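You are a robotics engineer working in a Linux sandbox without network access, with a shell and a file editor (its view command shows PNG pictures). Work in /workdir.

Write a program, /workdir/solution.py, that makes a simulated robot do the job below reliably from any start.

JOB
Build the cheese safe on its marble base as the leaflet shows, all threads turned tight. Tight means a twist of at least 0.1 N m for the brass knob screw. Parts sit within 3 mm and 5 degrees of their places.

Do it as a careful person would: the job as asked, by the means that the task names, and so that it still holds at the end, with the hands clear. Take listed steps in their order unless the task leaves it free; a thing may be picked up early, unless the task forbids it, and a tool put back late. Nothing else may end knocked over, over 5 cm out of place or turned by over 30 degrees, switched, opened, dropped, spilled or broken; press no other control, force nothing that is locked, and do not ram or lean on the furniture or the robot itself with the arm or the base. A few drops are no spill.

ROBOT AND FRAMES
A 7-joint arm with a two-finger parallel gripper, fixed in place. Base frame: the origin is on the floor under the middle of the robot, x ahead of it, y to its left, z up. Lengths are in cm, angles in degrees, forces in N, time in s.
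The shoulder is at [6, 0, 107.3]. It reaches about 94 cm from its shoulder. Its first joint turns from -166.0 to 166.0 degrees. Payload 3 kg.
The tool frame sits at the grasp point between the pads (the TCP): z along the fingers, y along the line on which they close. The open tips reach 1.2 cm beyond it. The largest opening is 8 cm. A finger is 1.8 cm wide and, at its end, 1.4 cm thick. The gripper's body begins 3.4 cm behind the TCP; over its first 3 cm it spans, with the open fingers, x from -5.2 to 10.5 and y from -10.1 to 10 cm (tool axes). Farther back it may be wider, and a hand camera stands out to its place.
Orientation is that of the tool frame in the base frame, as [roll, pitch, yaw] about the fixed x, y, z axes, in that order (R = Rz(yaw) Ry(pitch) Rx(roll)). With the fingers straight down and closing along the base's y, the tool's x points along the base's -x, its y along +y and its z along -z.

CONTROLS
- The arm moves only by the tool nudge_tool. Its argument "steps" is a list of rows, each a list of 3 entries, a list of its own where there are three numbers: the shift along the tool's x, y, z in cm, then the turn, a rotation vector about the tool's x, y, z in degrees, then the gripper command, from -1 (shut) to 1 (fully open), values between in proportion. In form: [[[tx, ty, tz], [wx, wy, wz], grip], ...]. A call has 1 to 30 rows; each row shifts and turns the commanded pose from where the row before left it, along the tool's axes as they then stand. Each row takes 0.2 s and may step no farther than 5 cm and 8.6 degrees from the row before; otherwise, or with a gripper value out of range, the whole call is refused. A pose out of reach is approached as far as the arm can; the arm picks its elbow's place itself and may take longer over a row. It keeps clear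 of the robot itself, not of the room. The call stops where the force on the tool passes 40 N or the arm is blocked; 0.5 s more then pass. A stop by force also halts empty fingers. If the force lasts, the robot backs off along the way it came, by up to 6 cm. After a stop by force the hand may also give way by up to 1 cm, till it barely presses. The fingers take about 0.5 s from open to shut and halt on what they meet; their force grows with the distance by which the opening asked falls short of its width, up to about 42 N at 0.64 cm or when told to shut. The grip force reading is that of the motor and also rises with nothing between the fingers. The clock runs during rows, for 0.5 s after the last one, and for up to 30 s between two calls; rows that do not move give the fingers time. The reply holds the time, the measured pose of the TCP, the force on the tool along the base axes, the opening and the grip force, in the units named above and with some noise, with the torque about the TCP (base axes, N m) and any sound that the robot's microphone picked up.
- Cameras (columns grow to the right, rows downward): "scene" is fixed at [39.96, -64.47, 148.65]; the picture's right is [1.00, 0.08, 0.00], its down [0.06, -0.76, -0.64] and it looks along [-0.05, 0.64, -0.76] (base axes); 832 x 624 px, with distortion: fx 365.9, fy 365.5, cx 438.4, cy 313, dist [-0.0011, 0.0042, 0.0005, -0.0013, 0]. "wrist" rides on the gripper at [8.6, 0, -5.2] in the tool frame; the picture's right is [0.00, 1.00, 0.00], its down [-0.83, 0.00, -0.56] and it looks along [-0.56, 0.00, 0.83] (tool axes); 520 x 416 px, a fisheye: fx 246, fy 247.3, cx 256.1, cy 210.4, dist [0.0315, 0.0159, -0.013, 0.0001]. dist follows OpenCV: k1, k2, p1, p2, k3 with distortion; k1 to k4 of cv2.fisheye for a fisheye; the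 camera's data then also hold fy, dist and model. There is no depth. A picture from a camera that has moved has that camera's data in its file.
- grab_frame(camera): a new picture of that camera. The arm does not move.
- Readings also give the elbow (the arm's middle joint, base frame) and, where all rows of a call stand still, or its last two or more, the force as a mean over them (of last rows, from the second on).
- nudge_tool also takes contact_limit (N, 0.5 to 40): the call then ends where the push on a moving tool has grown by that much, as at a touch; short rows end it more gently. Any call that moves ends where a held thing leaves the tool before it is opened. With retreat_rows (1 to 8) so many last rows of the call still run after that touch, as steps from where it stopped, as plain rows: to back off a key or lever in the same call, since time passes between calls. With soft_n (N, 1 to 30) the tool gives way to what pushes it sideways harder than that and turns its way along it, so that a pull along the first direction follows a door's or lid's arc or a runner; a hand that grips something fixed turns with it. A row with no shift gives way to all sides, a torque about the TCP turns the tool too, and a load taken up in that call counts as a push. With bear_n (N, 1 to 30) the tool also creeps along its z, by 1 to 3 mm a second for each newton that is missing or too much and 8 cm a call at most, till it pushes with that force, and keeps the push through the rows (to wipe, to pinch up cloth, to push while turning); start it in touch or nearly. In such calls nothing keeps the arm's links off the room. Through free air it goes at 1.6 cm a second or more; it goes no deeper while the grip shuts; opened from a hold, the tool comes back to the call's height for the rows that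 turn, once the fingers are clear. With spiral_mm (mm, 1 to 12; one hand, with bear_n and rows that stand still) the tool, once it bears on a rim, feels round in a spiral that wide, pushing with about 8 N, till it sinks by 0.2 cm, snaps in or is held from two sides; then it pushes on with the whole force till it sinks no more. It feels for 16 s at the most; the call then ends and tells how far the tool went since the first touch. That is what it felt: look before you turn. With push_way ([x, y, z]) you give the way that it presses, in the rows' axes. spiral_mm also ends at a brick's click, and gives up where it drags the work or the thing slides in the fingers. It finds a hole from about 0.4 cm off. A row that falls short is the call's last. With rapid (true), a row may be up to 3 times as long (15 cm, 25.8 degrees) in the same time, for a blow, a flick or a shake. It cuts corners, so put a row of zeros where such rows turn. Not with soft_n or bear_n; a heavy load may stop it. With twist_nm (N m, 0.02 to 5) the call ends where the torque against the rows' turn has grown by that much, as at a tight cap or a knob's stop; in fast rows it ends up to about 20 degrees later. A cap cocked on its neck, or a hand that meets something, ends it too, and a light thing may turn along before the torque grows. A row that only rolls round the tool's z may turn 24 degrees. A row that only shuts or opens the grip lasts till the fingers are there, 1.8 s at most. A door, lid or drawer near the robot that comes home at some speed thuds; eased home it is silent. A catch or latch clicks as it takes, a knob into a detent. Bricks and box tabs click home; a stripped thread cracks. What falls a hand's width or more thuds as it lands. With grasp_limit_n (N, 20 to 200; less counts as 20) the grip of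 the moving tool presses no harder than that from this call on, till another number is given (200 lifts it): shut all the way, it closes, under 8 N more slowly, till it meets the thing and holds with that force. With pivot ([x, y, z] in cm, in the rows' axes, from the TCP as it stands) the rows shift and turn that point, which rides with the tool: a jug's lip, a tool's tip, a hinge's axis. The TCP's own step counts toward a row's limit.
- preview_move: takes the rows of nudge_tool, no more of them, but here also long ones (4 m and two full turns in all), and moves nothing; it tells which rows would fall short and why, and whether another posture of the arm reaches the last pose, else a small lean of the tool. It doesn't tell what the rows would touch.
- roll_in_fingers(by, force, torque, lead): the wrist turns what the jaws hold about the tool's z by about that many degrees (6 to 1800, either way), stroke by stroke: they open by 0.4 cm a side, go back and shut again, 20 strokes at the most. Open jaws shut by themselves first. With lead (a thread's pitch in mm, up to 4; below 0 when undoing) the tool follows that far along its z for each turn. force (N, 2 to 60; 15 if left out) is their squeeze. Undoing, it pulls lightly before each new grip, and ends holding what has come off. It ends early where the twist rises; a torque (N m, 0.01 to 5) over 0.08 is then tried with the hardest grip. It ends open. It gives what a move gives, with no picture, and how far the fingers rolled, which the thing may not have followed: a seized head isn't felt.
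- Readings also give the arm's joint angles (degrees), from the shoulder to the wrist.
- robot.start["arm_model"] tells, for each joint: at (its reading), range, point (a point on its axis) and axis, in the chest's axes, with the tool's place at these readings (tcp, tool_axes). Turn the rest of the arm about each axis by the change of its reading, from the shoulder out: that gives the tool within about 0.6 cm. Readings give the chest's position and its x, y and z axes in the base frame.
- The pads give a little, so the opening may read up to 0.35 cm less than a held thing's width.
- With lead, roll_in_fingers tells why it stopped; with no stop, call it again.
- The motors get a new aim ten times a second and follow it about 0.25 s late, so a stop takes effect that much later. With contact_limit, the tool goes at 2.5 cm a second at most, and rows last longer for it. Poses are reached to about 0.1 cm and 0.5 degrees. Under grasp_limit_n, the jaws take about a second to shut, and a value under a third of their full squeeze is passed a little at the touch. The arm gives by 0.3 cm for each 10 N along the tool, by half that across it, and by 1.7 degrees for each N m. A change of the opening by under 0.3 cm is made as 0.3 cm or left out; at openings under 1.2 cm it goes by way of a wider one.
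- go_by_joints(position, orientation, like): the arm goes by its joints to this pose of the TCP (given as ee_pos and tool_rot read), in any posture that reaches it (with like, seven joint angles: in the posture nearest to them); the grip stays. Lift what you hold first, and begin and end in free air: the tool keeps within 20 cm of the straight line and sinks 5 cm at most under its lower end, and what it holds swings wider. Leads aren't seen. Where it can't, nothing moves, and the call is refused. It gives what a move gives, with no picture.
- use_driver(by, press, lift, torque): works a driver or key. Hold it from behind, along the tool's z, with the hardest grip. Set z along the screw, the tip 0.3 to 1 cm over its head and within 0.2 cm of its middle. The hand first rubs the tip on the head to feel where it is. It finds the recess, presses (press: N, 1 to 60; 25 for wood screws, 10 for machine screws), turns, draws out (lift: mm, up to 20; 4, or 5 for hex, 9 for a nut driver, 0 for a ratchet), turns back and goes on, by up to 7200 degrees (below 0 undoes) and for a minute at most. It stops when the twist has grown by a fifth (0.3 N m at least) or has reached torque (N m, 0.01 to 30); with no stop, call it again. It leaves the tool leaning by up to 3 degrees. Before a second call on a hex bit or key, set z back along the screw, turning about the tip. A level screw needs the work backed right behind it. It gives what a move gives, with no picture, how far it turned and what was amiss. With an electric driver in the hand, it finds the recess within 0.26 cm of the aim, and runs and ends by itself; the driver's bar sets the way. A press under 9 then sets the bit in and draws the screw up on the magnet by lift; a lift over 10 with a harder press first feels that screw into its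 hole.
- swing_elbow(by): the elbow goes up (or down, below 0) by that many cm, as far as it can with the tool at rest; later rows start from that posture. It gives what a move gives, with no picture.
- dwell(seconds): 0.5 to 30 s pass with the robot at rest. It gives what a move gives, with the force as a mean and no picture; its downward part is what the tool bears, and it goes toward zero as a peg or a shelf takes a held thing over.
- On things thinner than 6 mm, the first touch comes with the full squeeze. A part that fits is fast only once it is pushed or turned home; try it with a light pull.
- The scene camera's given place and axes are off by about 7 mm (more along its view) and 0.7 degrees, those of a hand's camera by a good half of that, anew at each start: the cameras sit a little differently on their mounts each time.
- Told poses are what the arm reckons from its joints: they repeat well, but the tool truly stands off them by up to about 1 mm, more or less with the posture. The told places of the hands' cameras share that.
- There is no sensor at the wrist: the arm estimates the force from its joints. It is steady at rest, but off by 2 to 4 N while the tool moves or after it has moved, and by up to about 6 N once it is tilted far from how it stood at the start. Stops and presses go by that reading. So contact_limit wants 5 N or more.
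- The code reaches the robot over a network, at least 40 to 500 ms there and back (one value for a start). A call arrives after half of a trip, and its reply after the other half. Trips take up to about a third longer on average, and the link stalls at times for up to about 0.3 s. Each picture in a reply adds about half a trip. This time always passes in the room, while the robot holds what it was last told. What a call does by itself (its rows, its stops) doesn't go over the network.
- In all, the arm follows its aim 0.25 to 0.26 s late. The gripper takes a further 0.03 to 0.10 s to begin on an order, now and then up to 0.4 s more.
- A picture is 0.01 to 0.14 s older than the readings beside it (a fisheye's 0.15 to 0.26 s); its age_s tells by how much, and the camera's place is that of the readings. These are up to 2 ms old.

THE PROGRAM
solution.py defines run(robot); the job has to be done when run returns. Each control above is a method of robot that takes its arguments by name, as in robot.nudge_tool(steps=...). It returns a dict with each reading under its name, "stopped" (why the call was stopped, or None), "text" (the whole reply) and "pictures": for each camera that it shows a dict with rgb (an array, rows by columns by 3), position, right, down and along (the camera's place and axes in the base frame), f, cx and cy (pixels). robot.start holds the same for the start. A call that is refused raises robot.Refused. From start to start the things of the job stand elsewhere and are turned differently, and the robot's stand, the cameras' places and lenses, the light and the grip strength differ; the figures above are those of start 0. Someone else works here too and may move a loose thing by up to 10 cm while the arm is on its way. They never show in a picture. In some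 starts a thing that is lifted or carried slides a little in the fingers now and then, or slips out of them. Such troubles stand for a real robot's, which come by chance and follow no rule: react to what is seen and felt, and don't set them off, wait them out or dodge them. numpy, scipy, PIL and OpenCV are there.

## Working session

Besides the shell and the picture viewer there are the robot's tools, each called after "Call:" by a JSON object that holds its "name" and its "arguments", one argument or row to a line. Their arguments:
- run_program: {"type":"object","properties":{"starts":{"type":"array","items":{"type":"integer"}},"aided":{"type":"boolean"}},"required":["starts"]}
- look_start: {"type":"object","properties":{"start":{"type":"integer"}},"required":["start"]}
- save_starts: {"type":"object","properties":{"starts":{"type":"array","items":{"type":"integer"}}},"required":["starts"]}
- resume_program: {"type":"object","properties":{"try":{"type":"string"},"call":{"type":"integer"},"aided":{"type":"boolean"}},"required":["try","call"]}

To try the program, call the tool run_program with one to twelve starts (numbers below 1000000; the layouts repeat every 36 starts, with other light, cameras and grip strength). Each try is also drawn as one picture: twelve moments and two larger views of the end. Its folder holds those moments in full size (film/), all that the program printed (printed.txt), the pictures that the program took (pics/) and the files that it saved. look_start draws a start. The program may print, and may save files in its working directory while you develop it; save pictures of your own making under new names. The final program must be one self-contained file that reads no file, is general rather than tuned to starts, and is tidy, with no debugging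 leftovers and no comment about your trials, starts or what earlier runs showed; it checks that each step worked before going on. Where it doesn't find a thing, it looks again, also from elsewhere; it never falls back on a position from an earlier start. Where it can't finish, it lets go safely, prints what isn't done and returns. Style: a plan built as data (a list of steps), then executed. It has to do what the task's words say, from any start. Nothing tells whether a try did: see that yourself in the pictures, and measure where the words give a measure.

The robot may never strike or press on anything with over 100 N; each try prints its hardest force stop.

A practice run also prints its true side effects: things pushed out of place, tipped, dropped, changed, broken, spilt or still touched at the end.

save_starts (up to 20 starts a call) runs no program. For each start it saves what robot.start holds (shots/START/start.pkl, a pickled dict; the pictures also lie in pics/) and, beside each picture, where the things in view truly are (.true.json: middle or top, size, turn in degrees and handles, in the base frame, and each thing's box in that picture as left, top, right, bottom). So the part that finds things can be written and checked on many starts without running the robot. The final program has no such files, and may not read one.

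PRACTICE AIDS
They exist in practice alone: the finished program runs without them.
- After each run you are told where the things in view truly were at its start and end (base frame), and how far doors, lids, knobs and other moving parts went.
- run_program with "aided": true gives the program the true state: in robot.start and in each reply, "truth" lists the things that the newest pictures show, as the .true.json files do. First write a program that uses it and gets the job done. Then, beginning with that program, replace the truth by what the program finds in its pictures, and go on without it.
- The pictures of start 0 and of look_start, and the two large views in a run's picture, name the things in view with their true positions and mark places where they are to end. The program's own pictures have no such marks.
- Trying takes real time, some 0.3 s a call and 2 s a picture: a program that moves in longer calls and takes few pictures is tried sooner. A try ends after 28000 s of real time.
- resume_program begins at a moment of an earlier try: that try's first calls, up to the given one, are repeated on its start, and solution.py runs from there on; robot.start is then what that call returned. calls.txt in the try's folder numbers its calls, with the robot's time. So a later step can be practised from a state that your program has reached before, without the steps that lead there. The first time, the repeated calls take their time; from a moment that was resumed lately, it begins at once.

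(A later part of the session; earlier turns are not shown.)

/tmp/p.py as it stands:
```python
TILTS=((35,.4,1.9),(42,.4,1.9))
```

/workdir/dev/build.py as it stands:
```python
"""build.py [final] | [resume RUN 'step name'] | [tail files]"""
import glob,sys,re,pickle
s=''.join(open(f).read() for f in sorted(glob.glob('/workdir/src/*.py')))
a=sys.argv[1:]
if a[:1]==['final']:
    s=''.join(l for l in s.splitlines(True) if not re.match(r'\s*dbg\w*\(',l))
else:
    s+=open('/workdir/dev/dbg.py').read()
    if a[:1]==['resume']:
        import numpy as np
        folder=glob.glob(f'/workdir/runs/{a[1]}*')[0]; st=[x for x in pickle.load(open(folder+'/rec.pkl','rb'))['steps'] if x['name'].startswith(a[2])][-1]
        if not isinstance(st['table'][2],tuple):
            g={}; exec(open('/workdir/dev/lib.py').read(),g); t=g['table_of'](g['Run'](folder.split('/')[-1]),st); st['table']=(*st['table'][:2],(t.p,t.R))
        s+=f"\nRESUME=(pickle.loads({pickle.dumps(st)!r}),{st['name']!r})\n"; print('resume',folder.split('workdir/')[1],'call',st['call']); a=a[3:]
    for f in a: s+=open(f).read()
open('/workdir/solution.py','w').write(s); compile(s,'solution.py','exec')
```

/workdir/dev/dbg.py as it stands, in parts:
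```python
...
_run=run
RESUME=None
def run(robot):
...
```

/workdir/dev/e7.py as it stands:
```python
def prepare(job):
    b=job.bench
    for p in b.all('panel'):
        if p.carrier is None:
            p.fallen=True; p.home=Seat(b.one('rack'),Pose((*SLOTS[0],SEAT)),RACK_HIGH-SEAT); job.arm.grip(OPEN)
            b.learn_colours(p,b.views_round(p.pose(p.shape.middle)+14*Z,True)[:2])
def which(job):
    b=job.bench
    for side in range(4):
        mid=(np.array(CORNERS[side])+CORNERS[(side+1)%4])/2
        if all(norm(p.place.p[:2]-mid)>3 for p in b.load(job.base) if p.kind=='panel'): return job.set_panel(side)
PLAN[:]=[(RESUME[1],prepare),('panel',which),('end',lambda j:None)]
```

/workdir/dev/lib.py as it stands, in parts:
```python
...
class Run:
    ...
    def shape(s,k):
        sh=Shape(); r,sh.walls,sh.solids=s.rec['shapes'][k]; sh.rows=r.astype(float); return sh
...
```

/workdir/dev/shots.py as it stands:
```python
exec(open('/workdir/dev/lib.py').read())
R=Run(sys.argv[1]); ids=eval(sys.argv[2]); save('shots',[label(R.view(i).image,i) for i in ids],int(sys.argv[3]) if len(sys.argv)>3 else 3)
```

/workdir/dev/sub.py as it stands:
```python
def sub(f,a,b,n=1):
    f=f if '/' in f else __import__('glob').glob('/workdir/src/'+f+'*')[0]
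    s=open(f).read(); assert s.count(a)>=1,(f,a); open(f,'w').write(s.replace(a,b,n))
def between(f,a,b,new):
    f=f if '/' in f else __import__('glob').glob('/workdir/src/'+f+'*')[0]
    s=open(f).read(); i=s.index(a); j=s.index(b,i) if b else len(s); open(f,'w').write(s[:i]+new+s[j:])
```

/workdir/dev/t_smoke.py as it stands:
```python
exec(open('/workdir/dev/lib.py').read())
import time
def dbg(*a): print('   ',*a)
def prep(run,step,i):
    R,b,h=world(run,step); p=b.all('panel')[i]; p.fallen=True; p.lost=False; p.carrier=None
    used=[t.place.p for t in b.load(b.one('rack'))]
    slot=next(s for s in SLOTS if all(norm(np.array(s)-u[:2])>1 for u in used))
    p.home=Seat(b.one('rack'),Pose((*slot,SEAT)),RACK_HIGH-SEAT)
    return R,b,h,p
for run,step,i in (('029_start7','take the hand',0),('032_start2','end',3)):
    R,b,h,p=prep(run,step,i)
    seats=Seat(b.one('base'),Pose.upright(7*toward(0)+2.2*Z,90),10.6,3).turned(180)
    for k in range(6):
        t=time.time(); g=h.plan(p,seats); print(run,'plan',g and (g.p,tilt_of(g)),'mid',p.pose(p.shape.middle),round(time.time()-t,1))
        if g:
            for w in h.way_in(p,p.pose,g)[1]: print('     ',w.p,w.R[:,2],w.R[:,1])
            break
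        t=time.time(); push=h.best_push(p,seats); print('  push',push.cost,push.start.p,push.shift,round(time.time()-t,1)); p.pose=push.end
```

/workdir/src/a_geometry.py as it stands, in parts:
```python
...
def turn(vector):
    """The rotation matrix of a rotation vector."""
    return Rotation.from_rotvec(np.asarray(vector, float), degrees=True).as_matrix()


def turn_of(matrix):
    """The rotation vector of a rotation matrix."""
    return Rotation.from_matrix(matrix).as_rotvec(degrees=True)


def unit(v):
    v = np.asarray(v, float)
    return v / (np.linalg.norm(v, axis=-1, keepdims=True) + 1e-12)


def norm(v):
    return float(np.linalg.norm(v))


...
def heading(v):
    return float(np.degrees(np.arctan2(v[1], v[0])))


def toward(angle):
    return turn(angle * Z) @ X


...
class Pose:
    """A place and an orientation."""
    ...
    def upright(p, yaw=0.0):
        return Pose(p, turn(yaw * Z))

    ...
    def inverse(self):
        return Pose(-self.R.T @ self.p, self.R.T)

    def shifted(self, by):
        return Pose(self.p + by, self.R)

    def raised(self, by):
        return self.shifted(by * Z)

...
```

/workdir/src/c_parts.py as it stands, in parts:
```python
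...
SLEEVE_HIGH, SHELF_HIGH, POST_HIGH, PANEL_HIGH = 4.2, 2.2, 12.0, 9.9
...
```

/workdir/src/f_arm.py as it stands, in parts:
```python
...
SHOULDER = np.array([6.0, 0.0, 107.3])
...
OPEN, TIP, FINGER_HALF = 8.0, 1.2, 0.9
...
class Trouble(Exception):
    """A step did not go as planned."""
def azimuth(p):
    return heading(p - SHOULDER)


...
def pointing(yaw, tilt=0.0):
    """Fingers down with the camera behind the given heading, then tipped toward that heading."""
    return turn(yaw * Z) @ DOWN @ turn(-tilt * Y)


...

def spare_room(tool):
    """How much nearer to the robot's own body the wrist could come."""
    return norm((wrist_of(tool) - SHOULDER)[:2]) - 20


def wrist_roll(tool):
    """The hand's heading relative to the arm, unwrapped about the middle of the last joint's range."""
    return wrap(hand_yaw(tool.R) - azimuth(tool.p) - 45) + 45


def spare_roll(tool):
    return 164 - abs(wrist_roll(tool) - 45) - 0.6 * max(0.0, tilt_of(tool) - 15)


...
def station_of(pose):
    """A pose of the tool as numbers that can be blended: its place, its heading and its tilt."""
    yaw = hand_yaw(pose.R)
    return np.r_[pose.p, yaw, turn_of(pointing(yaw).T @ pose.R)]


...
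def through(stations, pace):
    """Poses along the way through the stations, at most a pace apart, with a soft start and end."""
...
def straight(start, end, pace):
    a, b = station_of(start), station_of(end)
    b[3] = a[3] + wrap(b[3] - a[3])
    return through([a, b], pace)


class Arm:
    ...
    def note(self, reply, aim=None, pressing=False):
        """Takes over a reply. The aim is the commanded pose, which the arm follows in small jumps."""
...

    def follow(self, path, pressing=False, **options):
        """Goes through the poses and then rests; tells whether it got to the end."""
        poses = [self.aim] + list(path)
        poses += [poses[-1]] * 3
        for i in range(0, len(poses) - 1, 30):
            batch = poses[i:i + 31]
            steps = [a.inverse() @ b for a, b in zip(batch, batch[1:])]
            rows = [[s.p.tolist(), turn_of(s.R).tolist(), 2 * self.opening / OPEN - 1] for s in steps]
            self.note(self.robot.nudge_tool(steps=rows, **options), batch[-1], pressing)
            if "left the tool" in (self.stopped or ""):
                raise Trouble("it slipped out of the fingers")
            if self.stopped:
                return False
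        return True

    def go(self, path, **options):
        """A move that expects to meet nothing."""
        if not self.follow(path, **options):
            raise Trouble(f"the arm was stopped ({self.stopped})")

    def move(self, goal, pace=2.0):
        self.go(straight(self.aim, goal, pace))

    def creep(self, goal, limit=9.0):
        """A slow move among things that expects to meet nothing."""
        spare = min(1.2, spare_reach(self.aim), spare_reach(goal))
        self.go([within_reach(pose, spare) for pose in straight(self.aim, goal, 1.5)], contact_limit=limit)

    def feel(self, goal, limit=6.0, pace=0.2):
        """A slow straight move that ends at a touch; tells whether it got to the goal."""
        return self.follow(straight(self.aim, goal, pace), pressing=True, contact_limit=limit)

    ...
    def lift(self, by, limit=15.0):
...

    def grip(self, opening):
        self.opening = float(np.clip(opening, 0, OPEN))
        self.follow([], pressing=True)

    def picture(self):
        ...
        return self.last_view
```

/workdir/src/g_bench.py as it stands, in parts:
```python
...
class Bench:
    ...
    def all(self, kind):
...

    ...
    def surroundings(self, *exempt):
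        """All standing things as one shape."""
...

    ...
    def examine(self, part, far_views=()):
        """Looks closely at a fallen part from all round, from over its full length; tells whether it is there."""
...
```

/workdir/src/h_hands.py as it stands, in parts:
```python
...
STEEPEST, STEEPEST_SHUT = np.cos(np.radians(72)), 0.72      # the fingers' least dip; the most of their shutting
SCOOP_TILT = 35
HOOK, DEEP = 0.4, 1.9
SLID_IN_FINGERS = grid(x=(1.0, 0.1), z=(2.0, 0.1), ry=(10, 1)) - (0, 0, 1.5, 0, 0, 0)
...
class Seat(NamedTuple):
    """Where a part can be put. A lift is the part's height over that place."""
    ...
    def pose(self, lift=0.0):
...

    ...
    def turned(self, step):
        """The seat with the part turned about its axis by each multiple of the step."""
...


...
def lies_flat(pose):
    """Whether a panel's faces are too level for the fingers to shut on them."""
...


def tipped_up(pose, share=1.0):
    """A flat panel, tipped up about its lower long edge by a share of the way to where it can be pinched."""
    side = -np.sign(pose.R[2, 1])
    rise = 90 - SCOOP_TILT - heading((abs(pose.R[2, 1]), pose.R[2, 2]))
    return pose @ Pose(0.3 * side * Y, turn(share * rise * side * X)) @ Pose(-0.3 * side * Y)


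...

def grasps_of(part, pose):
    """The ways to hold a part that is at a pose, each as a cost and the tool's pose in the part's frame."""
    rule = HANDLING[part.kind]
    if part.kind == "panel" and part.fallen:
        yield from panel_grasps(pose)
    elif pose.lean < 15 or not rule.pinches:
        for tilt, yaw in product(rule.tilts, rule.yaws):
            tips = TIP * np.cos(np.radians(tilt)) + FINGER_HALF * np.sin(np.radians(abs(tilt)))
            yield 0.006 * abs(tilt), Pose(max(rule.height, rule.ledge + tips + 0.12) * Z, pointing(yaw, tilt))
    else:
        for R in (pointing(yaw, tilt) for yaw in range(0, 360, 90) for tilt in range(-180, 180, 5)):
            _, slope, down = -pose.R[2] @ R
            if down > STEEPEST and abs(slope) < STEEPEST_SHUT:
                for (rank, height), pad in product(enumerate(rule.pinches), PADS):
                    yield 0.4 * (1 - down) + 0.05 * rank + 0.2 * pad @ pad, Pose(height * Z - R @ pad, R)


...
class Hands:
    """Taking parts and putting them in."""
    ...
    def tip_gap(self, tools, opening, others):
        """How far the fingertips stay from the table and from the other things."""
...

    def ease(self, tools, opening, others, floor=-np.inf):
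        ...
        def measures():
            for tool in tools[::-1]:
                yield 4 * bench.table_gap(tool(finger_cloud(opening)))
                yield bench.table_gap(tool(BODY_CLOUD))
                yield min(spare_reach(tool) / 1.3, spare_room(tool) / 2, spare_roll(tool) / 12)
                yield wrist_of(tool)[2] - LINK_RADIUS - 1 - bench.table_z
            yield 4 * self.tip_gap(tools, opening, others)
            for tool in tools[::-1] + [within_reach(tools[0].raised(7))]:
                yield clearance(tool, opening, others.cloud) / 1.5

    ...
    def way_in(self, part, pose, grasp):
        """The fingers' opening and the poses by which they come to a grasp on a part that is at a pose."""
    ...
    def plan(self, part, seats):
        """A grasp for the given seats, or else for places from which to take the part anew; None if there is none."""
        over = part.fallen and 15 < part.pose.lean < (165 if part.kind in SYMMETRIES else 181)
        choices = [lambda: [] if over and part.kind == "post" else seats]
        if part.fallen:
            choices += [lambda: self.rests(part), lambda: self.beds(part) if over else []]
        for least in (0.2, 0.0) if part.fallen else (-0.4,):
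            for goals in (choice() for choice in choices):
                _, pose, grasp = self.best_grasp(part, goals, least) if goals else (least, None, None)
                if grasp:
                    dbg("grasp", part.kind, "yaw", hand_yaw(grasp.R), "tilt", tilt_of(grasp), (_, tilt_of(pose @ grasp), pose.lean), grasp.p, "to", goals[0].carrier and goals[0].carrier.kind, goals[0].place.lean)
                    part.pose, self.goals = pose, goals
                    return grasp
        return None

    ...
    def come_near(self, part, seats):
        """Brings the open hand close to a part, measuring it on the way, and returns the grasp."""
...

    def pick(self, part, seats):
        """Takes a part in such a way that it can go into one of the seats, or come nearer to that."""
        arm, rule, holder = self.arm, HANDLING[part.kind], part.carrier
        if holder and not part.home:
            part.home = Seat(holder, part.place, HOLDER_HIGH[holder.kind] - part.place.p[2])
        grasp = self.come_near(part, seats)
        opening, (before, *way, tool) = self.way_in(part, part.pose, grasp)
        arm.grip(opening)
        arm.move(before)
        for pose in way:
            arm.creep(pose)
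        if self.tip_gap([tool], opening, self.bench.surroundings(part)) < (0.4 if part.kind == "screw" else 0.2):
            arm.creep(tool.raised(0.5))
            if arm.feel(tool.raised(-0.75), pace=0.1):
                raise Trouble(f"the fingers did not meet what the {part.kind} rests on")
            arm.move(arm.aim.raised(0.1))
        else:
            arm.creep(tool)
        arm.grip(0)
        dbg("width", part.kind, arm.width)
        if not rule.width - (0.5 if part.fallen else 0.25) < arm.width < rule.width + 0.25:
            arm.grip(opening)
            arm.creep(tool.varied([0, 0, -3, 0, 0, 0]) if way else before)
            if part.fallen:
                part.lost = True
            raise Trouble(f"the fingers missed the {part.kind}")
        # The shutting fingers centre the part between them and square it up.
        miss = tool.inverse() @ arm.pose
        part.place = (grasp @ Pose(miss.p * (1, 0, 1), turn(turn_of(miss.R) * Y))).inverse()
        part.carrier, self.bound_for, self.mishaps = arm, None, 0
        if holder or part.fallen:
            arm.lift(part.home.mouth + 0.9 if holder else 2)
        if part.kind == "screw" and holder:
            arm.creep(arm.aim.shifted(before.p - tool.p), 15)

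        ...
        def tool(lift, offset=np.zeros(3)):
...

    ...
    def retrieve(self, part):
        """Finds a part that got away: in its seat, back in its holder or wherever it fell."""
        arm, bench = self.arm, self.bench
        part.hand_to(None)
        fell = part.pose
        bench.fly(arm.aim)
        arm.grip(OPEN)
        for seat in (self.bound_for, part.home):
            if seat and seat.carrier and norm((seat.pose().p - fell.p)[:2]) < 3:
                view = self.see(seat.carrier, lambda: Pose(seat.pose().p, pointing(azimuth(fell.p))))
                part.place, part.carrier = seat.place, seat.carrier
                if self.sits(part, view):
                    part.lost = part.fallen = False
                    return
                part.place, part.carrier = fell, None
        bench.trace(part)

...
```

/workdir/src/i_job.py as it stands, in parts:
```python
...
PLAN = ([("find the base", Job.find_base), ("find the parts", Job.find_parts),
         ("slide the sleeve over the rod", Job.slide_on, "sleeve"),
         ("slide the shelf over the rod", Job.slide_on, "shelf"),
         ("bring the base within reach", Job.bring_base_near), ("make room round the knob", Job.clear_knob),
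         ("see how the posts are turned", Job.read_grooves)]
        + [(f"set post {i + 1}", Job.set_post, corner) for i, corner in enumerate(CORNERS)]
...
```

Call:
{"name": "resume_program", "arguments": {
  "try": "runs/029_start7",
  "call": 310,
  "aided": true
}}

```text
start 7: the program ran to its end; ended at 1140 s after 140 calls; force stops 0; side effects: cs panel3 is still touched; picture: runs/046_start7/film.png
truly, at the start (base frame, cm): marble base middle [48.7, 55.9, 82.1], turned -45.0 degrees; beech spacer sleeve middle [44.1, 41.5, 76.1], turned 161.0 degrees; round cheese shelf middle [25.8, 59.9, 75.1], turned -52.0 degrees; grooved post middle [13.6, 71.9, 80.8], turned -33.0 degrees; grooved post middle [18.6, 68.6, 80.8], turned -33.0 degrees; grooved post middle [21.9, 73.6, 80.8], turned -33.0 degrees; grooved post middle [16.9, 76.9, 80.8], turned -33.0 degrees; gauze panel middle [61.9, 42.9, 79.7], turned -51.0 degrees; gauze panel middle [65.0, 45.4, 79.7], turned -51.0 degrees; gauze panel middle [68.1, 48.0, 79.7], turned -51.0 degrees; gauze panel middle [71.2, 50.5, 79.7], turned -51.0 degrees; green safe roof middle [35.6, 82.2, 75.4], turned -152.0 degrees; white china knob middle [54.9, 31.2, 75.0], turned 171.0 degrees; brass knob screw middle [72.7, 33.2, 78.0], turned -50.0 degrees; cross screwdriver middle [77.1, 36.9, 84.8], turned -144.0 degrees; screwdriver holder middle [75.0, 35.1, 76.2], turned -50.0 degrees
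truly, at the end (base frame, cm): marble base middle [48.7, 55.9, 82.1], turned -45.0 degrees; round cheese shelf middle [48.8, 55.8, 81.5], turned -55.0 degrees; grooved post middle [38.8, 55.8, 80.8], turned -45.0 degrees; grooved post middle [48.7, 65.8, 80.8], turned -135.0 degrees; grooved post middle [48.8, 45.9, 80.8], turned 45.0 degrees; grooved post middle [58.7, 55.9, 80.8], turned 135.0 degrees; gauze panel middle [43.8, 60.8, 81.1], turned 45.0 degrees; gauze panel middle [43.8, 50.9, 81.1], turned 135.0 degrees; gauze panel middle [53.7, 51.0, 81.1], turned 45.0 degrees; gauze panel middle [63.9, 43.0, 81.1], turned -12.0 degrees; green safe roof middle [35.6, 82.2, 75.4], turned -152.0 degrees; white china knob middle [54.9, 31.2, 75.0], turned 171.0 degrees; brass knob screw middle [72.7, 33.2, 78.0], turned -50.0 degrees; cross screwdriver middle [77.1, 36.9, 84.8], turned -144.0 degrees; screwdriver holder middle [75.0, 35.1, 76.2], turned -50.0 degrees; panel holder middle [65.3, 44.7, 75.3], turned -51.0 degrees
take the hand away: the hand cannot get at the panel
take the hand away: the hand cannot get at the panel
The cheese safe is built.
```

```bash
cd /workdir && grep  "^AT\|TROUBLE\|^grasp\|^push" runs/046_start7/trace.txt | cut -c1-200 | head -40; python3 dev/shots.py 046_start7 "[$(grep '^AT' runs/046_start7/trace.txt | head -6 | cut -d' ' -f3 | tr '\n' ',')]"
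```

```text
push panel [-5.34 -7.    0.  ] from [66.99 45.21 76.88] toward [62.13 38.85 76.92] [70.79 50.31 78.26]
grasp panel yaw 180.0 tilt 0.0 (0.68, 89.72, 89.72) [4.2 0.  8. ] to base 0.0
AT 35 9 [[62.1, 38.6, 76.9], -36.0, 90]
AT 35 10 [[62.1, 38.6, 76.9], -36.0, 90]
AT 35 11 [[62.2, 38.9, 77.7], -36.0, 80]
AT 35 12 [[63.1, 40.2, 76.9], -30.0, 90]
AT 35 13 [[63.1, 40.2, 76.9], -30.0, 90]
AT 35 14 [[63.1, 40.2, 76.9], -30.0, 90] 0.0
TROUBLE take the hand away the hand cannot get at the panel
push panel [ 1.13 -0.64  0.  ] from [63.13 40.22 76.91] toward [63.56 39.97 76.92] [56.05 44.26 78.02]
grasp panel yaw 180.0 tilt 0.0 (0.63, 89.78, 89.78) [5.2 0.  8. ] to rack 0.0
AT 35 26 [[63.4, 40.0, 76.9], -28.0, 90]
AT 35 27 [[63.4, 40.0, 76.9], -28.0, 90]
AT 35 28 [[63.4, 40.3, 77.7], -28.0, 80]
AT 35 29 [[63.5, 40.7, 78.5], -27.0, 70]
AT 35 30 [[64.2, 41.6, 76.9], -18.0, 90]
AT 35 31 [[64.2, 41.6, 76.9], -18.0, 90] 0.0
TROUBLE take the hand away the hand cannot get at the panel
push panel [-0.86 -2.67  0.  ] from [64.19 41.64 76.92] toward [63.58 39.73 76.92] [66.23 47.97 78.02]
grasp panel yaw 180.0 tilt 0.0 (0.66, 89.54, 89.54) [5.2 0.  8. ] to rack 0.0
AT 35 43 [[63.3, 39.7, 76.9], -13.0, 90]
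AT 35 44 [[63.3, 39.7, 76.9], -13.0, 90]
AT 35 45 [[63.3, 39.9, 77.7], -13.0, 80]
AT 35 46 [[63.3, 40.3, 78.6], -12.0, 70]
AT 35 47 [[63.4, 40.9, 79.3], -12.0, 60]
AT 35 48 [[63.9, 43.0, 81.1], -12.0, 42] 0.66
```

```bash
cd /workdir; cat > /tmp/ed.py <<'E'
exec(open('/workdir/dev/sub.py').read())
between('h_','def tipped_up(','def grasps_of(','''def tipped_up(pose, short=0.0):
    """A flat panel, tipped up about its lower long edge to where it can be pinched, or so many degrees less."""
    side = -np.sign(pose.R[2, 1])
    rise = max(0.0, 90 - SCOOP_TILT - short - heading((abs(pose.R[2, 1]), pose.R[2, 2])))
    return pose @ Pose(0.3 * side * Y, turn(rise * side * X)) @ Pose(-0.3 * side * Y)


def scoop(pose, grasp):
    """The poses by which the step behind one finger's pad gets under a flat panel's edge and lifts it.

    The finger presses on a little as it rises, to keep the edge on the step. Shutting does the last 18 degrees.
    """
    R, ahead = tipped_up(pose).R @ grasp.R, -unit(pose.R[:, 2] * (1, 1, 0))
    step = R @ (0, -np.sign(R[2, 1]) * (OPEN / 2 + HOOK), -DEEP)
    edges = [tipped_up(pose, short)((grasp.p[0], -0.3 * np.sign(pose.R[2, 1]), PANEL_HIGH)) for short in (90, 38, 28, 18)]
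    way = [Pose(edge - step + PRESS * (edge[2] - edges[0][2]) * ahead, R) for edge in edges]
    beside = way[0].shifted(-2.4 * ahead)
    return [beside.raised(4.5), beside] + way


def panel_grasps(pose):
    """Grasps along the upper long edge of a fallen panel. The camera sees it best from beyond its end."""
    flat = lies_flat(pose)
    for x, tilt in product((0, 1.5, 3, 4.2, 5.2, -1.5, -3, -5.2), (0,) if flat else range(-70, 71, 10)):
        grasp = Pose((x, 0, PANEL_HIGH - 0.7), pointing(180, tilt))
        down = -((tipped_up(pose) if flat else pose) @ grasp).R[2, 2]
        if down > STEEPEST and pose.R[2, 2] > -0.3:
            yield 0.4 * (1 - down) + (0.08 if flat else 0.02) * abs(x) + 0.2 * (x < 0) + 0.004 * abs(tilt), grasp


''')
sub('h_','SCOOP_TILT = 35\nHOOK, DEEP = 0.4, 1.9','SCOOP_TILT = 42\nHOOK, DEEP, PRESS = 0.5, 1.0, 0.2')
sub('f_','def wrist_roll(','''def spare_bend(tool):
    """How far the wrist is from bending over backward, as it does where the fingers point away from the robot."""
    outward, sideways, _ = turn(-azimuth(tool.p) * Z) @ tool.R[:, 2]
    return 60 * max(min(0.78, norm((tool.p - SHOULDER)[:2]) / 62) - outward, abs(sideways) - 0.75 * outward)


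def wrist_roll(''')
sub('h_','spare_room(tool) / 2, spare_roll(tool) / 12)','spare_bend(tool) / 3, spare_roll(tool) / 12)')
between('f_','def spare_room(','def spare_bend(','')
E
python3 /tmp/ed.py; python3 dev/t_smoke.py | grep -v "^      "
cat > dev/e8.py <<'E'
def truth_pose(p,v):
    t=min((t for t in v.truth if t['name']=='gauze panel'),key=lambda t:norm(t['centre']-p.pose(p.shape.middle))); return [t['centre'],t['yaw'],t['tilt']]
def exp(job):
    global SCOOP_TILT,HOOK,DEEP,PRESS
    b,h,arm=job.bench,job.hands,job.arm; prepare(job); p=[p for p in b.all('panel') if p.carrier is None][0]
    seats=Seat(job.base,Pose.upright(7*toward(0)+2.2*Z,90),10.6,3).turned(180)
    for SCOOP_TILT,HOOK,DEEP,PRESS in TILTS:
        g=h.come_near(p,seats); o,(before,*way,tool)=h.way_in(p,p.pose,g)
        for w in way+[tool]:
            arm.creep(w); v=arm.picture(); dbg('AT',(SCOOP_TILT,HOOK,DEEP,PRESS),v.index,truth_pose(p,v))
        arm.grip(0); v=arm.picture(); dbg('AT shut',v.index,truth_pose(p,v),arm.width)
        if arm.width>.3:
            arm.creep(arm.aim.raised(.5)); v=arm.picture(); dbg('AT lifted',v.index,truth_pose(p,v),arm.width); arm.creep(tool)
        arm.grip(OPEN); arm.creep(way[0]); arm.lift(5); b.examine(p)
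PLAN[:]=[(RESUME[1],exp),('end',lambda j:None)]
E
echo "TILTS=((42,.5,1.0,.2),(42,.5,1.0,.2),(42,.7,1.0,.1),(42,.5,1.0,.35))" > /tmp/p.py;python3 dev/build.py resume 029_start7 'take the hand' dev/e7.py dev/e8.py /tmp/p.py
```

```text
029_start7 plan None mid [66.986 45.206 76.875] 0.3
resume runs/029_start7 call 310Traceback (most recent call last):
  File "/workdir/dev/t_smoke.py", line 18, in <module>
    t=time.time(); push=h.best_push(p,seats); print('  push',push.cost,push.start.p,push.shift,round(time.time()-t,1)); p.pose=push.end
                        ~~~~~~~~~~~^^^^^^^^^
  File "/workdir/src/h_hands.py", line 362, in best_push
    raise Trouble(f"the hand cannot get at the {part.kind}")
Trouble: the hand cannot get at the panel
```

```bash
cd /workdir && sed -i 's/^SCOOP_TILT = 42/SCOOP_TILT = 38/' src/h_hands.py; python3 dev/t_smoke.py | grep -v "^      "; echo "TILTS=((38,.5,1.0,.2),(38,.5,1.0,.2),(38,.7,1.0,.1),(38,.5,1.0,.35))" > /tmp/p.py;python3 dev/build.py resume 029_start7 'take the hand' dev/e7.py dev/e8.py /tmp/p.py
```

```text
029_start7 plan None mid [66.986 45.206 76.875] 0.3
    push panel [-5.338 -6.996  0.   ] from [66.986 45.206 76.875] toward [62.134 38.846 76.916] [70.788 50.315 78.263]
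  push 17.3 [70.788 50.315 78.263] [-5.338 -6.996  0.   ] 2.7
    grasp panel yaw 180.0 tilt 0.0 (np.float64(0.7807599985392685), 89.99999999994685, 89.99999999994685) [4.2 0.  9.2] to base 0.0
029_start7 plan (array([4.2, 0. , 9.2]), 0.0) mid [62.134 38.846 76.916] 0.2
032_start2 plan None mid [69.355  6.7   74.273] 0.2
    push panel [-4.268 -0.527  0.   ] from [69.355  6.7   74.273] toward [65.882  6.271 74.336] [77.444  7.698 75.436]
  push 11.5 [77.444  7.698 75.436] [-4.268 -0.527  0.   ] 1.6
    grasp panel yaw 180.0 tilt 0.0 (0.9827636208659618, 89.99999999994932, 89.99999999994932) [5.2 0.  9.2] to base 0.0
032_start2 plan (array([5.2, 0. , 9.2]), 0.0) mid [65.882  6.271 74.336] 0.1
resume runs/029_start7 call 310
```

Call:
{"name": "resume_program", "arguments": {
  "try": "runs/029_start7",
  "call": 310,
  "aided": true
}}

```text
start 7: the program ran to its end; ended at 1185 s after 163 calls; force stops 0; side effects: none; picture: runs/047_start7/film.png
truly, at the start (base frame, cm): marble base middle [48.7, 55.9, 82.1], turned -45.0 degrees; beech spacer sleeve middle [44.1, 41.5, 76.1], turned 161.0 degrees; round cheese shelf middle [25.8, 59.9, 75.1], turned -52.0 degrees; grooved post middle [13.6, 71.9, 80.8], turned -33.0 degrees; grooved post middle [18.6, 68.6, 80.8], turned -33.0 degrees; grooved post middle [21.9, 73.6, 80.8], turned -33.0 degrees; grooved post middle [16.9, 76.9, 80.8], turned -33.0 degrees; gauze panel middle [61.9, 42.9, 79.7], turned -51.0 degrees; gauze panel middle [65.0, 45.4, 79.7], turned -51.0 degrees; gauze panel middle [68.1, 48.0, 79.7], turned -51.0 degrees; gauze panel middle [71.2, 50.5, 79.7], turned -51.0 degrees; green safe roof middle [35.6, 82.2, 75.4], turned -152.0 degrees; white china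 knob middle [54.9, 31.2, 75.0], turned 171.0 degrees; brass knob screw middle [72.7, 33.2, 78.0], turned -50.0 degrees; cross screwdriver middle [77.1, 36.9, 84.8], turned -144.0 degrees; screwdriver holder middle [75.0, 35.1, 76.2], turned -50.0 degrees
truly, at the end (base frame, cm): marble base middle [48.7, 55.9, 82.1], turned -45.0 degrees; beech spacer sleeve middle [48.7, 55.9, 78.3], turned 174.0 degrees; round cheese shelf middle [48.8, 55.8, 81.5], turned -55.0 degrees; grooved post middle [38.8, 55.8, 80.8], turned -45.0 degrees; grooved post middle [48.7, 65.8, 80.8], turned -135.0 degrees; grooved post middle [48.8, 45.9, 80.8], turned 45.0 degrees; grooved post middle [58.7, 55.9, 80.8], turned 135.0 degrees; gauze panel middle [43.8, 60.8, 81.1], turned 45.0 degrees; gauze panel middle [43.8, 50.9, 81.1], turned 135.0 degrees; gauze panel middle [53.7, 51.0, 81.1], turned 45.0 degrees; gauze panel middle [64.0, 45.9, 76.9], turned -19.0 degrees; green safe roof middle [35.6, 82.2, 75.4], turned -152.0 degrees; white china knob middle [54.9, 31.2, 75.0], turned 171.0 degrees; brass knob screw middle [72.7, 33.2, 78.0], turned -50.0 degrees; cross screwdriver middle [77.1, 36.9, 84.8], turned -144.0 degrees; panel holder middle [65.3, 44.7, 75.3], turned -51.0 degrees
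The cheese safe is built.
```

```bash
cd /workdir && grep  "^AT\|TROUBLE\|^grasp\|^push" runs/047_start7/trace.txt | cut -c1-200 | head -60
```

```text
push panel [-5.34 -7.    0.  ] from [66.99 45.21 76.88] toward [62.13 38.85 76.92] [70.79 50.31 78.26]
grasp panel yaw 180.0 tilt 0.0 (0.83, 89.87, 89.87) [4.2 0.  9.2] to base 0.0
AT (38.0, 0.5, 1.0, 0.2) 9 [[62.0, 38.7, 76.9], -37.0, 90]
AT (38.0, 0.5, 1.0, 0.2) 10 [[62.2, 39.0, 76.9], -35.0, 90]
AT (38.0, 0.5, 1.0, 0.2) 11 [[63.0, 40.2, 76.9], -29.0, 90]
AT (38.0, 0.5, 1.0, 0.2) 12 [[63.0, 40.2, 76.9], -29.0, 90]
AT (38.0, 0.5, 1.0, 0.2) 13 [[63.0, 40.2, 76.9], -29.0, 90]
AT shut 14 [[63.0, 40.2, 76.9], -29.0, 90] 0.0
push panel [-1.1  -2.02  0.  ] from [63.04 40.24 76.9 ] toward [62.32 38.92 76.92] [66.24 46.07 78.02]
grasp panel yaw 180.0 tilt 0.0 (0.87, 89.71, 89.71) [5.2 0.  9.2] to base 0.0
AT (38.0, 0.5, 1.0, 0.2) 23 [[62.3, 38.9, 76.9], -29.0, 90]
AT (38.0, 0.5, 1.0, 0.2) 24 [[62.4, 39.0, 76.9], -28.0, 90]
AT (38.0, 0.5, 1.0, 0.2) 25 [[62.5, 39.6, 78.0], -26.0, 76]
AT (38.0, 0.5, 1.0, 0.2) 26 [[62.7, 40.3, 78.8], -24.0, 66]
AT (38.0, 0.5, 1.0, 0.2) 27 [[63.7, 41.5, 76.9], -10.0, 90]
AT shut 28 [[63.7, 41.5, 76.9], -10.0, 90] 0.0
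push panel [-0.6  -3.24  0.  ] from [63.71 41.49 76.92] toward [63.26 39.03 76.92] [65.01 48.52 78.02]
grasp panel yaw 180.0 tilt 0.0 (0.56, 89.55, 89.55) [-5.2  0.   9.2] to base 0.0
AT (38.0, 0.7, 1.0, 0.1) 37 [[63.2, 39.1, 76.9], -11.0, 90]
AT (38.0, 0.7, 1.0, 0.1) 38 [[63.2, 39.7, 76.9], -8.0, 90]
AT (38.0, 0.7, 1.0, 0.1) 39 [[63.4, 40.7, 76.9], -1.0, 90]
AT (38.0, 0.7, 1.0, 0.1) 40 [[63.4, 40.7, 76.9], -1.0, 90]
AT (38.0, 0.7, 1.0, 0.1) 41 [[63.4, 40.7, 76.9], -1.0, 90]
AT shut 42 [[63.4, 40.7, 76.9], -1.0, 90] 0.0
grasp panel yaw 180.0 tilt 0.0 (0.11, 89.71, 89.71) [4.2 0.  9.2] to base 0.0
AT (38.0, 0.5, 1.0, 0.35) 48 [[63.4, 40.7, 76.9], -1.0, 90]
AT (38.0, 0.5, 1.0, 0.35) 49 [[63.5, 41.1, 76.9], -3.0, 90]
AT (38.0, 0.5, 1.0, 0.35) 50 [[63.8, 42.0, 78.1], -5.0, 76]
AT (38.0, 0.5, 1.0, 0.35) 51 [[63.9, 42.7, 78.9], -7.0, 65]
AT (38.0, 0.5, 1.0, 0.35) 52 [[64.1, 44.3, 79.1], -16.0, 62]
AT shut 53 [[64.2, 47.0, 80.8], -12.0, 49] 0.51
AT lifted 54 [[64.3, 46.8, 81.2], -11.0, 45] 0.49
```

```bash
cd /workdir && cat > /tmp/ed.py <<'E'
exec(open('/workdir/dev/sub.py').read())
sub('h_','HOOK, DEEP, PRESS = 0.5, 1.0, 0.2','HOOK, DEEP, PRESS = 0.42, 1.15, 0.15')
E
python3 /tmp/ed.py
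cat > dev/e8.py <<'E'
def truth_pose(p,v):
    t=min((t for t in v.truth if t['name']=='gauze panel'),key=lambda t:norm(t['centre']-p.pose(p.shape.middle))); return [t['centre'],t['yaw'],t['tilt']]
def raw(job,P,O,**k):
    arm=job.arm; Q=[arm.aim]+P
    arm.note(job.robot.nudge_tool(steps=[[s.p.tolist(),turn_of(s.R).tolist(),o/4-1] for s,o in zip((a.inverse()@b for a,b in zip(Q,Q[1:])),O)],**k),P[-1],True); arm.opening=O[-1]
def exp(job):
    b,h,arm=job.bench,job.hands,job.arm; prepare(job); p=[p for p in b.all('panel') if p.carrier is None][0]
    seats=Seat(job.base,Pose.upright(7*toward(0)+2.2*Z,90),10.6,3).turned(180)
    def at(*a): v=arm.picture(); dbg('AT',*a,v.index,truth_pose(p,v),arm.width)
    for mode in MODES:
        g=h.come_near(p,seats); o,(before,beside,under,*way)=h.way_in(p,p.pose,g)
        arm.creep(beside); at(mode,'beside'); arm.creep(under); at('under')
        if mode=='A':
            P=through([station_of(w) for w in [under]+way],1.2); raw(job,P+[P[-1]]*5,[8]*(len(P)-1)+[0]*6)
        if mode=='C':
            P=through([station_of(w) for w in [under,way[0]]],1.0); raw(job,P+[P[-1]]*5,[8]*len(P)+[0]*5,grasp_limit_n=20); at('clamp')
            P=straight(arm.aim,way[-1],.7); raw(job,P+[P[-1]]*3,[0]*(len(P)+3)); raw(job,[P[-1]]*3,[0]*3,grasp_limit_n=200)
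        at('shut')
        if arm.width>.3:
            arm.creep(arm.aim.raised(.7)); at('lifted'); arm.creep(way[-1])
        arm.grip(OPEN); arm.creep(under); arm.lift(5); b.examine(p)
PLAN[:]=[(RESUME[1],exp),('end',lambda j:None)]
E
echo "MODES='ACAC'" > /tmp/p.py;python3 dev/build.py resume 029_start7 'take the hand' dev/e7.py dev/e8.py /tmp/p.py; python3 dev/t_smoke.py | grep -v "^      "
```

```text
resume runs/029_start7 call 310
029_start7 plan None mid [66.986 45.206 76.875] 0.3
    push panel [-5.338 -6.996  0.   ] from [66.986 45.206 76.875] toward [62.134 38.846 76.916] [70.788 50.315 78.263]
  push 17.3 [70.788 50.315 78.263] [-5.338 -6.996  0.   ] 3.9
    grasp panel yaw 180.0 tilt 0.0 (np.float64(0.5793162886358232), 89.99999999994685, 89.99999999994685) [4.2 0.  9.2] to base 0.0
029_start7 plan (array([4.2, 0. , 9.2]), 0.0) mid [62.134 38.846 76.916] 0.4
032_start2 plan None mid [69.355  6.7   74.273] 0.2
    push panel [-4.268 -0.527  0.   ] from [69.355  6.7   74.273] toward [65.882  6.271 74.336] [77.444  7.698 75.436]
  push 11.5 [77.444  7.698 75.436] [-4.268 -0.527  0.   ] 2.1
    grasp panel yaw 180.0 tilt 0.0 (0.9827636208659618, 89.99999999994932, 89.99999999994932) [5.2 0.  9.2] to base 0.0
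032_start2 plan (array([5.2, 0. , 9.2]), 0.0) mid [65.882  6.271 74.336] 0.1
```

Call:
{"name": "resume_program", "arguments": {
  "try": "runs/029_start7",
  "call": 310,
  "aided": true
}}

```text
start 7: the program ran to its end; ended at 3183 s after 786 calls; force stops 0; side effects: none; picture: runs/048_start7/film.png
truly, at the start (base frame, cm): marble base middle [48.7, 55.9, 82.1], turned -45.0 degrees; beech spacer sleeve middle [44.1, 41.5, 76.1], turned 161.0 degrees; round cheese shelf middle [25.8, 59.9, 75.1], turned -52.0 degrees; grooved post middle [13.6, 71.9, 80.8], turned -33.0 degrees; grooved post middle [18.6, 68.6, 80.8], turned -33.0 degrees; grooved post middle [21.9, 73.6, 80.8], turned -33.0 degrees; grooved post middle [16.9, 76.9, 80.8], turned -33.0 degrees; gauze panel middle [61.9, 42.9, 79.7], turned -51.0 degrees; gauze panel middle [65.0, 45.4, 79.7], turned -51.0 degrees; gauze panel middle [68.1, 48.0, 79.7], turned -51.0 degrees; gauze panel middle [71.2, 50.5, 79.7], turned -51.0 degrees; green safe roof middle [35.6, 82.2, 75.4], turned -152.0 degrees; white china knob middle [54.9, 31.2, 75.0], turned 171.0 degrees; brass knob screw middle [72.7, 33.2, 78.0], turned -50.0 degrees; cross screwdriver middle [77.1, 36.9, 84.8], turned -144.0 degrees; screwdriver holder middle [75.0, 35.1, 76.2], turned -50.0 degrees
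truly, at the end (base frame, cm): marble base middle [48.7, 55.9, 82.1], turned -45.0 degrees; round cheese shelf middle [48.8, 55.8, 81.5], turned -55.0 degrees; grooved post middle [38.8, 55.8, 80.8], turned -45.0 degrees; grooved post middle [48.7, 65.8, 80.8], turned -135.0 degrees; grooved post middle [48.8, 45.9, 80.8], turned 45.0 degrees; grooved post middle [58.7, 55.9, 80.8], turned 135.0 degrees; gauze panel middle [43.8, 60.8, 81.1], turned 45.0 degrees; gauze panel middle [43.8, 50.9, 81.1], turned 135.0 degrees; gauze panel middle [53.7, 51.0, 81.1], turned 45.0 degrees; gauze panel middle [61.9, 42.5, 76.9], turned -9.0 degrees; green safe roof middle [35.6, 82.2, 75.4], turned -152.0 degrees; white china knob middle [54.9, 31.2, 75.0], turned 171.0 degrees; brass knob screw middle [72.7, 33.2, 78.0], turned -50.0 degrees; cross screwdriver middle [77.1, 36.9, 84.8], turned -144.0 degrees; panel holder middle [65.5, 45.0, 75.3], turned -50.0 degrees; screwdriver holder middle [75.0, 35.1, 76.2], turned -50.0 degrees
take the hand away: the arm was stopped (stopped in row 5: the force on the tool changed by as much as was asked; the commanded pose now lies on the row's line, as far along as the tool got)
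take the hand away: the arm was stopped (stopped in row 5: the force on the tool changed by as much as was asked; the commanded pose now lies on the row's line, as far along as the tool got)
take the hand away: the arm was stopped (stopped in row 5: the force on the tool changed by as much as was asked; the commanded pose now lies on the row's line, as far along as the tool got)
take the hand away: the arm was stopped (stopped in row 5: the force on the tool changed by as much as was asked; the commanded pose now lies on the row's line, as far along as the tool got)
take the hand away: the arm was stopped (stopped in row 5: the force on the tool changed by as much as was asked; the commanded pose now lies on the row's line, as far along as the tool got)
take the hand away: the arm was stopped (stopped in row 5: the force on the tool changed by as much as was asked; the commanded pose now lies on the row's line, as far along as the tool got)
take the hand away: the arm was stopped (stopped in row 5: the force on the tool changed by as much as was asked; the commanded pose now lies on the row's line, as far along as the tool got)
take the hand away: the hand cannot get at the panel
Not done: take the hand away.
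```

```bash
cd /workdir && grep  "^AT\|TROUBLE\|^grasp\|^push" runs/048_start7/trace.txt | cut -c1-200 | head -60
```

```text
push panel [-5.34 -7.    0.  ] from [66.99 45.21 76.88] toward [62.13 38.85 76.92] [70.79 50.31 78.26]
grasp panel yaw 180.0 tilt 0.0 (0.66, 89.44, 89.44) [4.2 0.  9.2] to base 0.0
AT A beside 9 [[62.1, 38.6, 76.9], -36.0, 90] 8.0
AT under 10 [[62.1, 38.6, 76.9], -36.0, 90] 8.0
AT shut 11 [[64.4, 42.0, 81.0], -34.0, 38] 0.55
AT lifted 12 [[64.4, 41.9, 81.6], -34.0, 38] 0.55
TROUBLE take the hand away the arm was stopped (stopped in row 5: the force on the tool changed by as much as was asked; the commanded pose now lies on the row's line, as far along as the tool got)
grasp panel yaw 180.0 tilt 0.0 (0.66, 89.44, 89.44) [4.2 0.  9.2] to base 0.0
push panel [-1.76 -3.37  0.  ] from [63.85 41.34 76.88] toward [62.46 38.68 76.92] [66.93 47.23 78.02]
grasp panel yaw 180.0 tilt 0.0 (0.74, 89.55, 89.55) [5.2 0.  9.2] to base 0.0
AT A beside 31 [[62.5, 38.7, 76.9], -28.0, 90] 8.0
AT under 32 [[62.5, 38.7, 76.9], -28.0, 90] 8.0
AT shut 33 [[64.1, 42.5, 81.0], -24.0, 39] 0.55
AT lifted 34 [[64.0, 42.5, 81.7], -24.0, 38] 0.55
push panel [-0.76 -2.7   0.  ] from [63.8  41.55 76.92] toward [63.26 39.63 76.92] [65.59 47.96 78.02]
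grasp panel yaw 180.0 tilt 0.0 (0.64, 89.81, 89.81) [-5.2  0.   9.2] to base 0.0
AT C beside 43 [[63.3, 39.7, 76.9], -16.0, 90] 7.98
AT under 44 [[63.3, 39.7, 76.9], -16.0, 90] 7.98
AT clamp 45 [[63.8, 42.2, 79.5], -9.0, 62] 1.3
AT shut 46 [[64.1, 43.3, 81.6], -12.0, 39] 0.55
AT lifted 47 [[64.1, 43.3, 82.3], -12.0, 39] 0.55
grasp panel yaw 180.0 tilt 0.0 (0.64, 89.81, 89.81) [-5.2  0.   9.2] to base 0.0
push panel [-1.3   0.06  0.  ] from [64.09 42.9  76.88] toward [63.45 39.92 76.92] [72.23 42.5  78.02]
push panel [-0.19 -3.8   0.  ] from [63.59 42.95 76.9 ] toward [63.43 39.96 76.92] [63.95 50.09 78.02]
grasp panel yaw 180.0 tilt 0.0 (0.36, 89.74, 89.74) [3.  0.  9.2] to base 0.0
AT A beside 69 [[63.4, 40.1, 76.9], -3.0, 90] 8.0
AT under 70 [[63.4, 40.1, 76.9], -3.0, 90] 8.0
AT shut 71 [[63.9, 44.1, 81.0], -5.0, 38] 0.55
AT lifted 72 [[63.9, 44.1, 81.7], -5.0, 38] 0.55
TROUBLE take the hand away the arm was stopped (stopped in row 5: the force on the tool changed by as much as was asked; the commanded pose now lies on the row's line, as far along as the tool got)
grasp panel yaw 180.0 tilt 0.0 (0.36, 89.74, 89.74) [3.  0.  9.2] to base 0.0
push panel [-0.88 -5.23  0.  ] from [63.84 43.25 76.87] toward [63.09 38.81 76.92] [65.03 50.3  78.02]
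grasp panel yaw 180.0 tilt 0.0 (0.69, 89.75, 89.75) [1.5 0.  9.2] to base 0.0
AT A beside 94 [[63.1, 38.9, 76.9], -10.0, 90] 8.0
AT under 95 [[63.1, 38.9, 76.9], -10.0, 90] 8.0
AT shut 96 [[63.9, 42.9, 81.0], -10.0, 38] 0.55
AT lifted 97 [[63.9, 42.9, 81.8], -10.0, 38] 0.55
TROUBLE take the hand away the arm was stopped (stopped in row 5: the force on the tool changed by as much as was asked; the commanded pose now lies on the row's line, as far along as the tool got)
grasp panel yaw 180.0 tilt 0.0 (0.69, 89.75, 89.75) [1.5 0.  9.2] to base 0.0
push panel [-0.77 -3.72  0.  ] from [63.81 42.02 76.9 ] toward [63.21 39.08 76.92] [65.26 49.02 78.02]
grasp panel yaw 180.0 tilt 0.0 (0.51, 89.77, 89.77) [-5.2  0.   9.2] to base 0.0
AT A beside 116 [[63.3, 39.2, 76.9], -12.0, 90] 7.98
AT under 117 [[63.3, 39.2, 76.9], -12.0, 90] 7.98
AT shut 118 [[63.8, 43.3, 81.0], -9.0, 38] 0.55
AT lifted 119 [[63.9, 43.3, 81.8], -9.0, 38] 0.55
push panel [-1.3  0.   0. ] from [63.88 42.29 76.89] toward [63.38 39.79 76.92] [72.03 42.28 78.02]
push panel [-0.  -3.3  0. ] from [63.37 42.35 76.89] toward [63.37 39.85 76.92] [63.37 49.5  78.02]
grasp panel yaw 180.0 tilt 0.0 (0.59, 89.89, 89.89) [3.  0.  9.2] to base 0.0
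AT C beside 131 [[63.3, 40.0, 76.9], 0.0, 90] 8.0
AT under 132 [[63.3, 40.0, 76.9], 0.0, 90] 8.0
AT clamp 133 [[63.7, 42.6, 79.4], -6.0, 62] 1.3
AT shut 134 [[63.6, 43.8, 81.5], -3.0, 38] 0.55
AT lifted 135 [[63.6, 43.8, 82.2], -3.0, 38] 0.55
TROUBLE take the hand away the arm was stopped (stopped in row 5: the force on the tool changed by as much as was asked; the commanded pose now lies on the row's line, as far along as the tool got)
grasp panel yaw 180.0 tilt 0.0 (0.59, 89.89, 89.89) [3.  0.  9.2] to base 0.0
push panel [-0.73 -4.74  0.  ] from [63.62 43.08 76.87] toward [63.   39.13 76.92] [64.71 50.14 78.02]
grasp panel yaw 180.0 tilt 0.0 (0.21, 89.53, 89.53) [1.5 0.  9.2] to base 0.0
AT A beside 157 [[63.0, 39.2, 76.9], -9.0, 90] 8.0
AT under 158 [[63.0, 39.2, 76.9], -9.0, 90] 8.0
AT shut 159 [[63.8, 43.2, 81.1], -10.0, 38] 0.55
```

```bash
cd /workdir; cat > /tmp/ed.py <<'E'
exec(open('/workdir/dev/sub.py').read())
between('f_','    def follow(','    def go(','''    def follow(self, path, pressing=False, opening=None, **options):
        """Goes through the poses and then rests, with a new opening if one is given; tells whether it got there."""
        poses, grips = [self.aim, *path], [self.opening] * len(path)
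        self.opening = self.opening if opening is None else float(np.clip(opening, 0, OPEN))
        poses, grips = poses + [poses[-1]] * 3, grips + [self.opening] * 3
        for i in range(0, len(grips), 30):
            batch = poses[i:i + 31]
            steps = [a.inverse() @ b for a, b in zip(batch, batch[1:])]
            rows = [[s.p.tolist(), turn_of(s.R).tolist(), 2 * grip / OPEN - 1] for s, grip in zip(steps, grips[i:])]
            self.note(self.robot.nudge_tool(steps=rows, **options), batch[-1], pressing)
            if "left the tool" in (self.stopped or ""):
                raise Trouble("it slipped out of the fingers")
            if self.stopped:
                return False
        return True

''')
sub('f_','''        self.opening = float(np.clip(opening, 0, OPEN))
        self.follow([], pressing=True)''','''        self.follow([], True, opening)''')
sub('h_','SCOOP_TILT = 38\nHOOK, DEEP, PRESS = 0.42, 1.15, 0.15','SCOOP_TILT, PAD_STEP = 38, np.array([0, OPEN / 2 + 0.42, -1.15])')
sub('h_','step = R @ (0, -np.sign(R[2, 1]) * (OPEN / 2 + HOOK), -DEEP)','step = R @ (PAD_STEP * (1, -np.sign(R[2, 1]), 1))')
sub('h_','PRESS * (edge','0.15 * (edge')
between('h_','        opening, (before, *way, tool) = self.way_in(part, part.pose, grasp)','        dbg("width"','''        opening, (before, *way, tool) = self.way_in(part, part.pose, grasp)
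        arm.grip(opening)
        arm.move(before)
        if way:
            self.scoop_up(*way, tool)
        else:
            self.pinch(part, tool)
''')
sub('h_','''    def pick(self, part, seats):''','''    def pinch(self, part, tool):
        """Shuts the fingers at a pose. Where their tips come close to something, they feel for it first."""
        arm, others = self.arm, self.bench.surroundings(part)
        if self.tip_gap([tool], arm.opening, others) < (0.4 if part.kind == "screw" else 0.2):
            arm.creep(tool.raised(0.5))
            if arm.feel(tool.raised(-0.75), pace=0.1):
                raise Trouble(f"the fingers did not meet what the {part.kind} rests on")
            arm.move(arm.aim.raised(0.1))
        else:
            arm.creep(tool)
        arm.grip(0)

    def scoop_up(self, beside, *way):
        """Gets a finger under a flat panel, then lifts and shuts in one go, before the panel can slide away."""
        arm = self.arm
        arm.creep(beside.raised(0.6))
        over = 0.0 if arm.feel(beside, 7, 0.15) else arm.pose.p[2] - beside.p[2] + 0.08
        arm.move(beside.raised(over))
        arm.creep(way[0].raised(over), 12)
        arm.go(through([station_of(pose.raised(over)) for pose in way], 1.2), opening=0)

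    def pick(self, part, seats):''')
sub('h_','miss = tool.inverse() @ arm.pose','miss = Pose() if way else tool.inverse() @ arm.pose')
sub('h_','''            if part.fallen:
                part.lost = True
''','''            part.lost = part.fallen
''')
sub('/workdir/dev/dbg.py',"RESUME=None","RESUME=None; TRIES=[99]\n_recover=Hands.recover\ndef _rec(self):\n    TRIES[0]-=1\n    if TRIES[0]<0: raise SystemExit('too many troubles')\n    _recover(self)\nHands.recover=_rec")
E
python3 /tmp/ed.py; echo "TRIES[0]=3" > /tmp/p.py; python3 dev/build.py resume 032_start2 end dev/e7.py /tmp/p.py
```

```text
resume runs/032_start2 call 251
```

Call:
{"name": "resume_program", "arguments": {
  "try": "runs/032_start2",
  "call": 251,
  "aided": true
}}

```text
start 2: the program ran to its end; ended at 719 s after 50 calls; force stops 0; side effects: none; picture: runs/049_start2/film.png
truly, at the start (base frame, cm): marble base middle [46.0, 51.3, 82.1], turned -137.0 degrees; beech spacer sleeve middle [32.7, 32.9, 76.1], turned -39.0 degrees; round cheese shelf middle [20.6, 58.2, 75.1], turned -69.0 degrees; grooved post middle [5.0, 67.6, 80.8], turned -37.0 degrees; grooved post middle [9.8, 64.0, 80.8], turned -37.0 degrees; grooved post middle [13.4, 68.8, 80.8], turned -37.0 degrees; grooved post middle [8.7, 72.4, 80.8], turned -37.0 degrees; gauze panel middle [56.3, 32.6, 79.7], turned -43.0 degrees; gauze panel middle [59.0, 35.5, 79.7], turned -43.0 degrees; gauze panel middle [61.8, 38.4, 79.7], turned -43.0 degrees; gauze panel middle [64.5, 41.3, 79.7], turned -43.0 degrees; green safe roof middle [34.2, 72.3, 75.4], turned -46.0 degrees; white china knob middle [68.9, 49.1, 75.0], turned -135.0 degrees; panel holder middle [60.4, 37.0, 75.3], turned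 -43.0 degrees; cross screwdriver middle [74.9, 27.1, 84.8], turned -152.0 degrees; screwdriver holder middle [72.6, 25.6, 76.2], turned -58.0 degrees
truly, at the end (base frame, cm): marble base middle [46.0, 51.3, 82.1], turned -137.0 degrees; round cheese shelf middle [46.0, 51.4, 81.5], turned -91.0 degrees; grooved post middle [36.1, 51.6, 80.8], turned -47.0 degrees; grooved post middle [46.3, 61.2, 80.8], turned -136.0 degrees; grooved post middle [45.7, 41.4, 80.8], turned 43.0 degrees; grooved post middle [55.9, 51.0, 80.8], turned 133.0 degrees; gauze panel middle [41.2, 56.4, 81.1], turned 43.0 degrees; gauze panel middle [59.0, 35.5, 79.7], turned -43.0 degrees; gauze panel middle [61.8, 38.4, 79.7], turned -43.0 degrees; gauze panel middle [64.5, 41.3, 79.7], turned -43.0 degrees; green safe roof middle [34.2, 72.3, 75.4], turned -46.0 degrees; white china knob middle [68.9, 49.1, 75.0], turned -135.0 degrees; brass knob screw middle [70.1, 24.0, 78.0], turned -58.0 degrees; panel holder middle [60.4, 37.0, 75.3], turned -43.0 degrees; post holder middle [9.2, 68.2, 75.1], turned -37.0 degrees; leaflet middle [75.0, 68.6, 87.3], turned -44.0 degrees
The cheese safe is built.
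```

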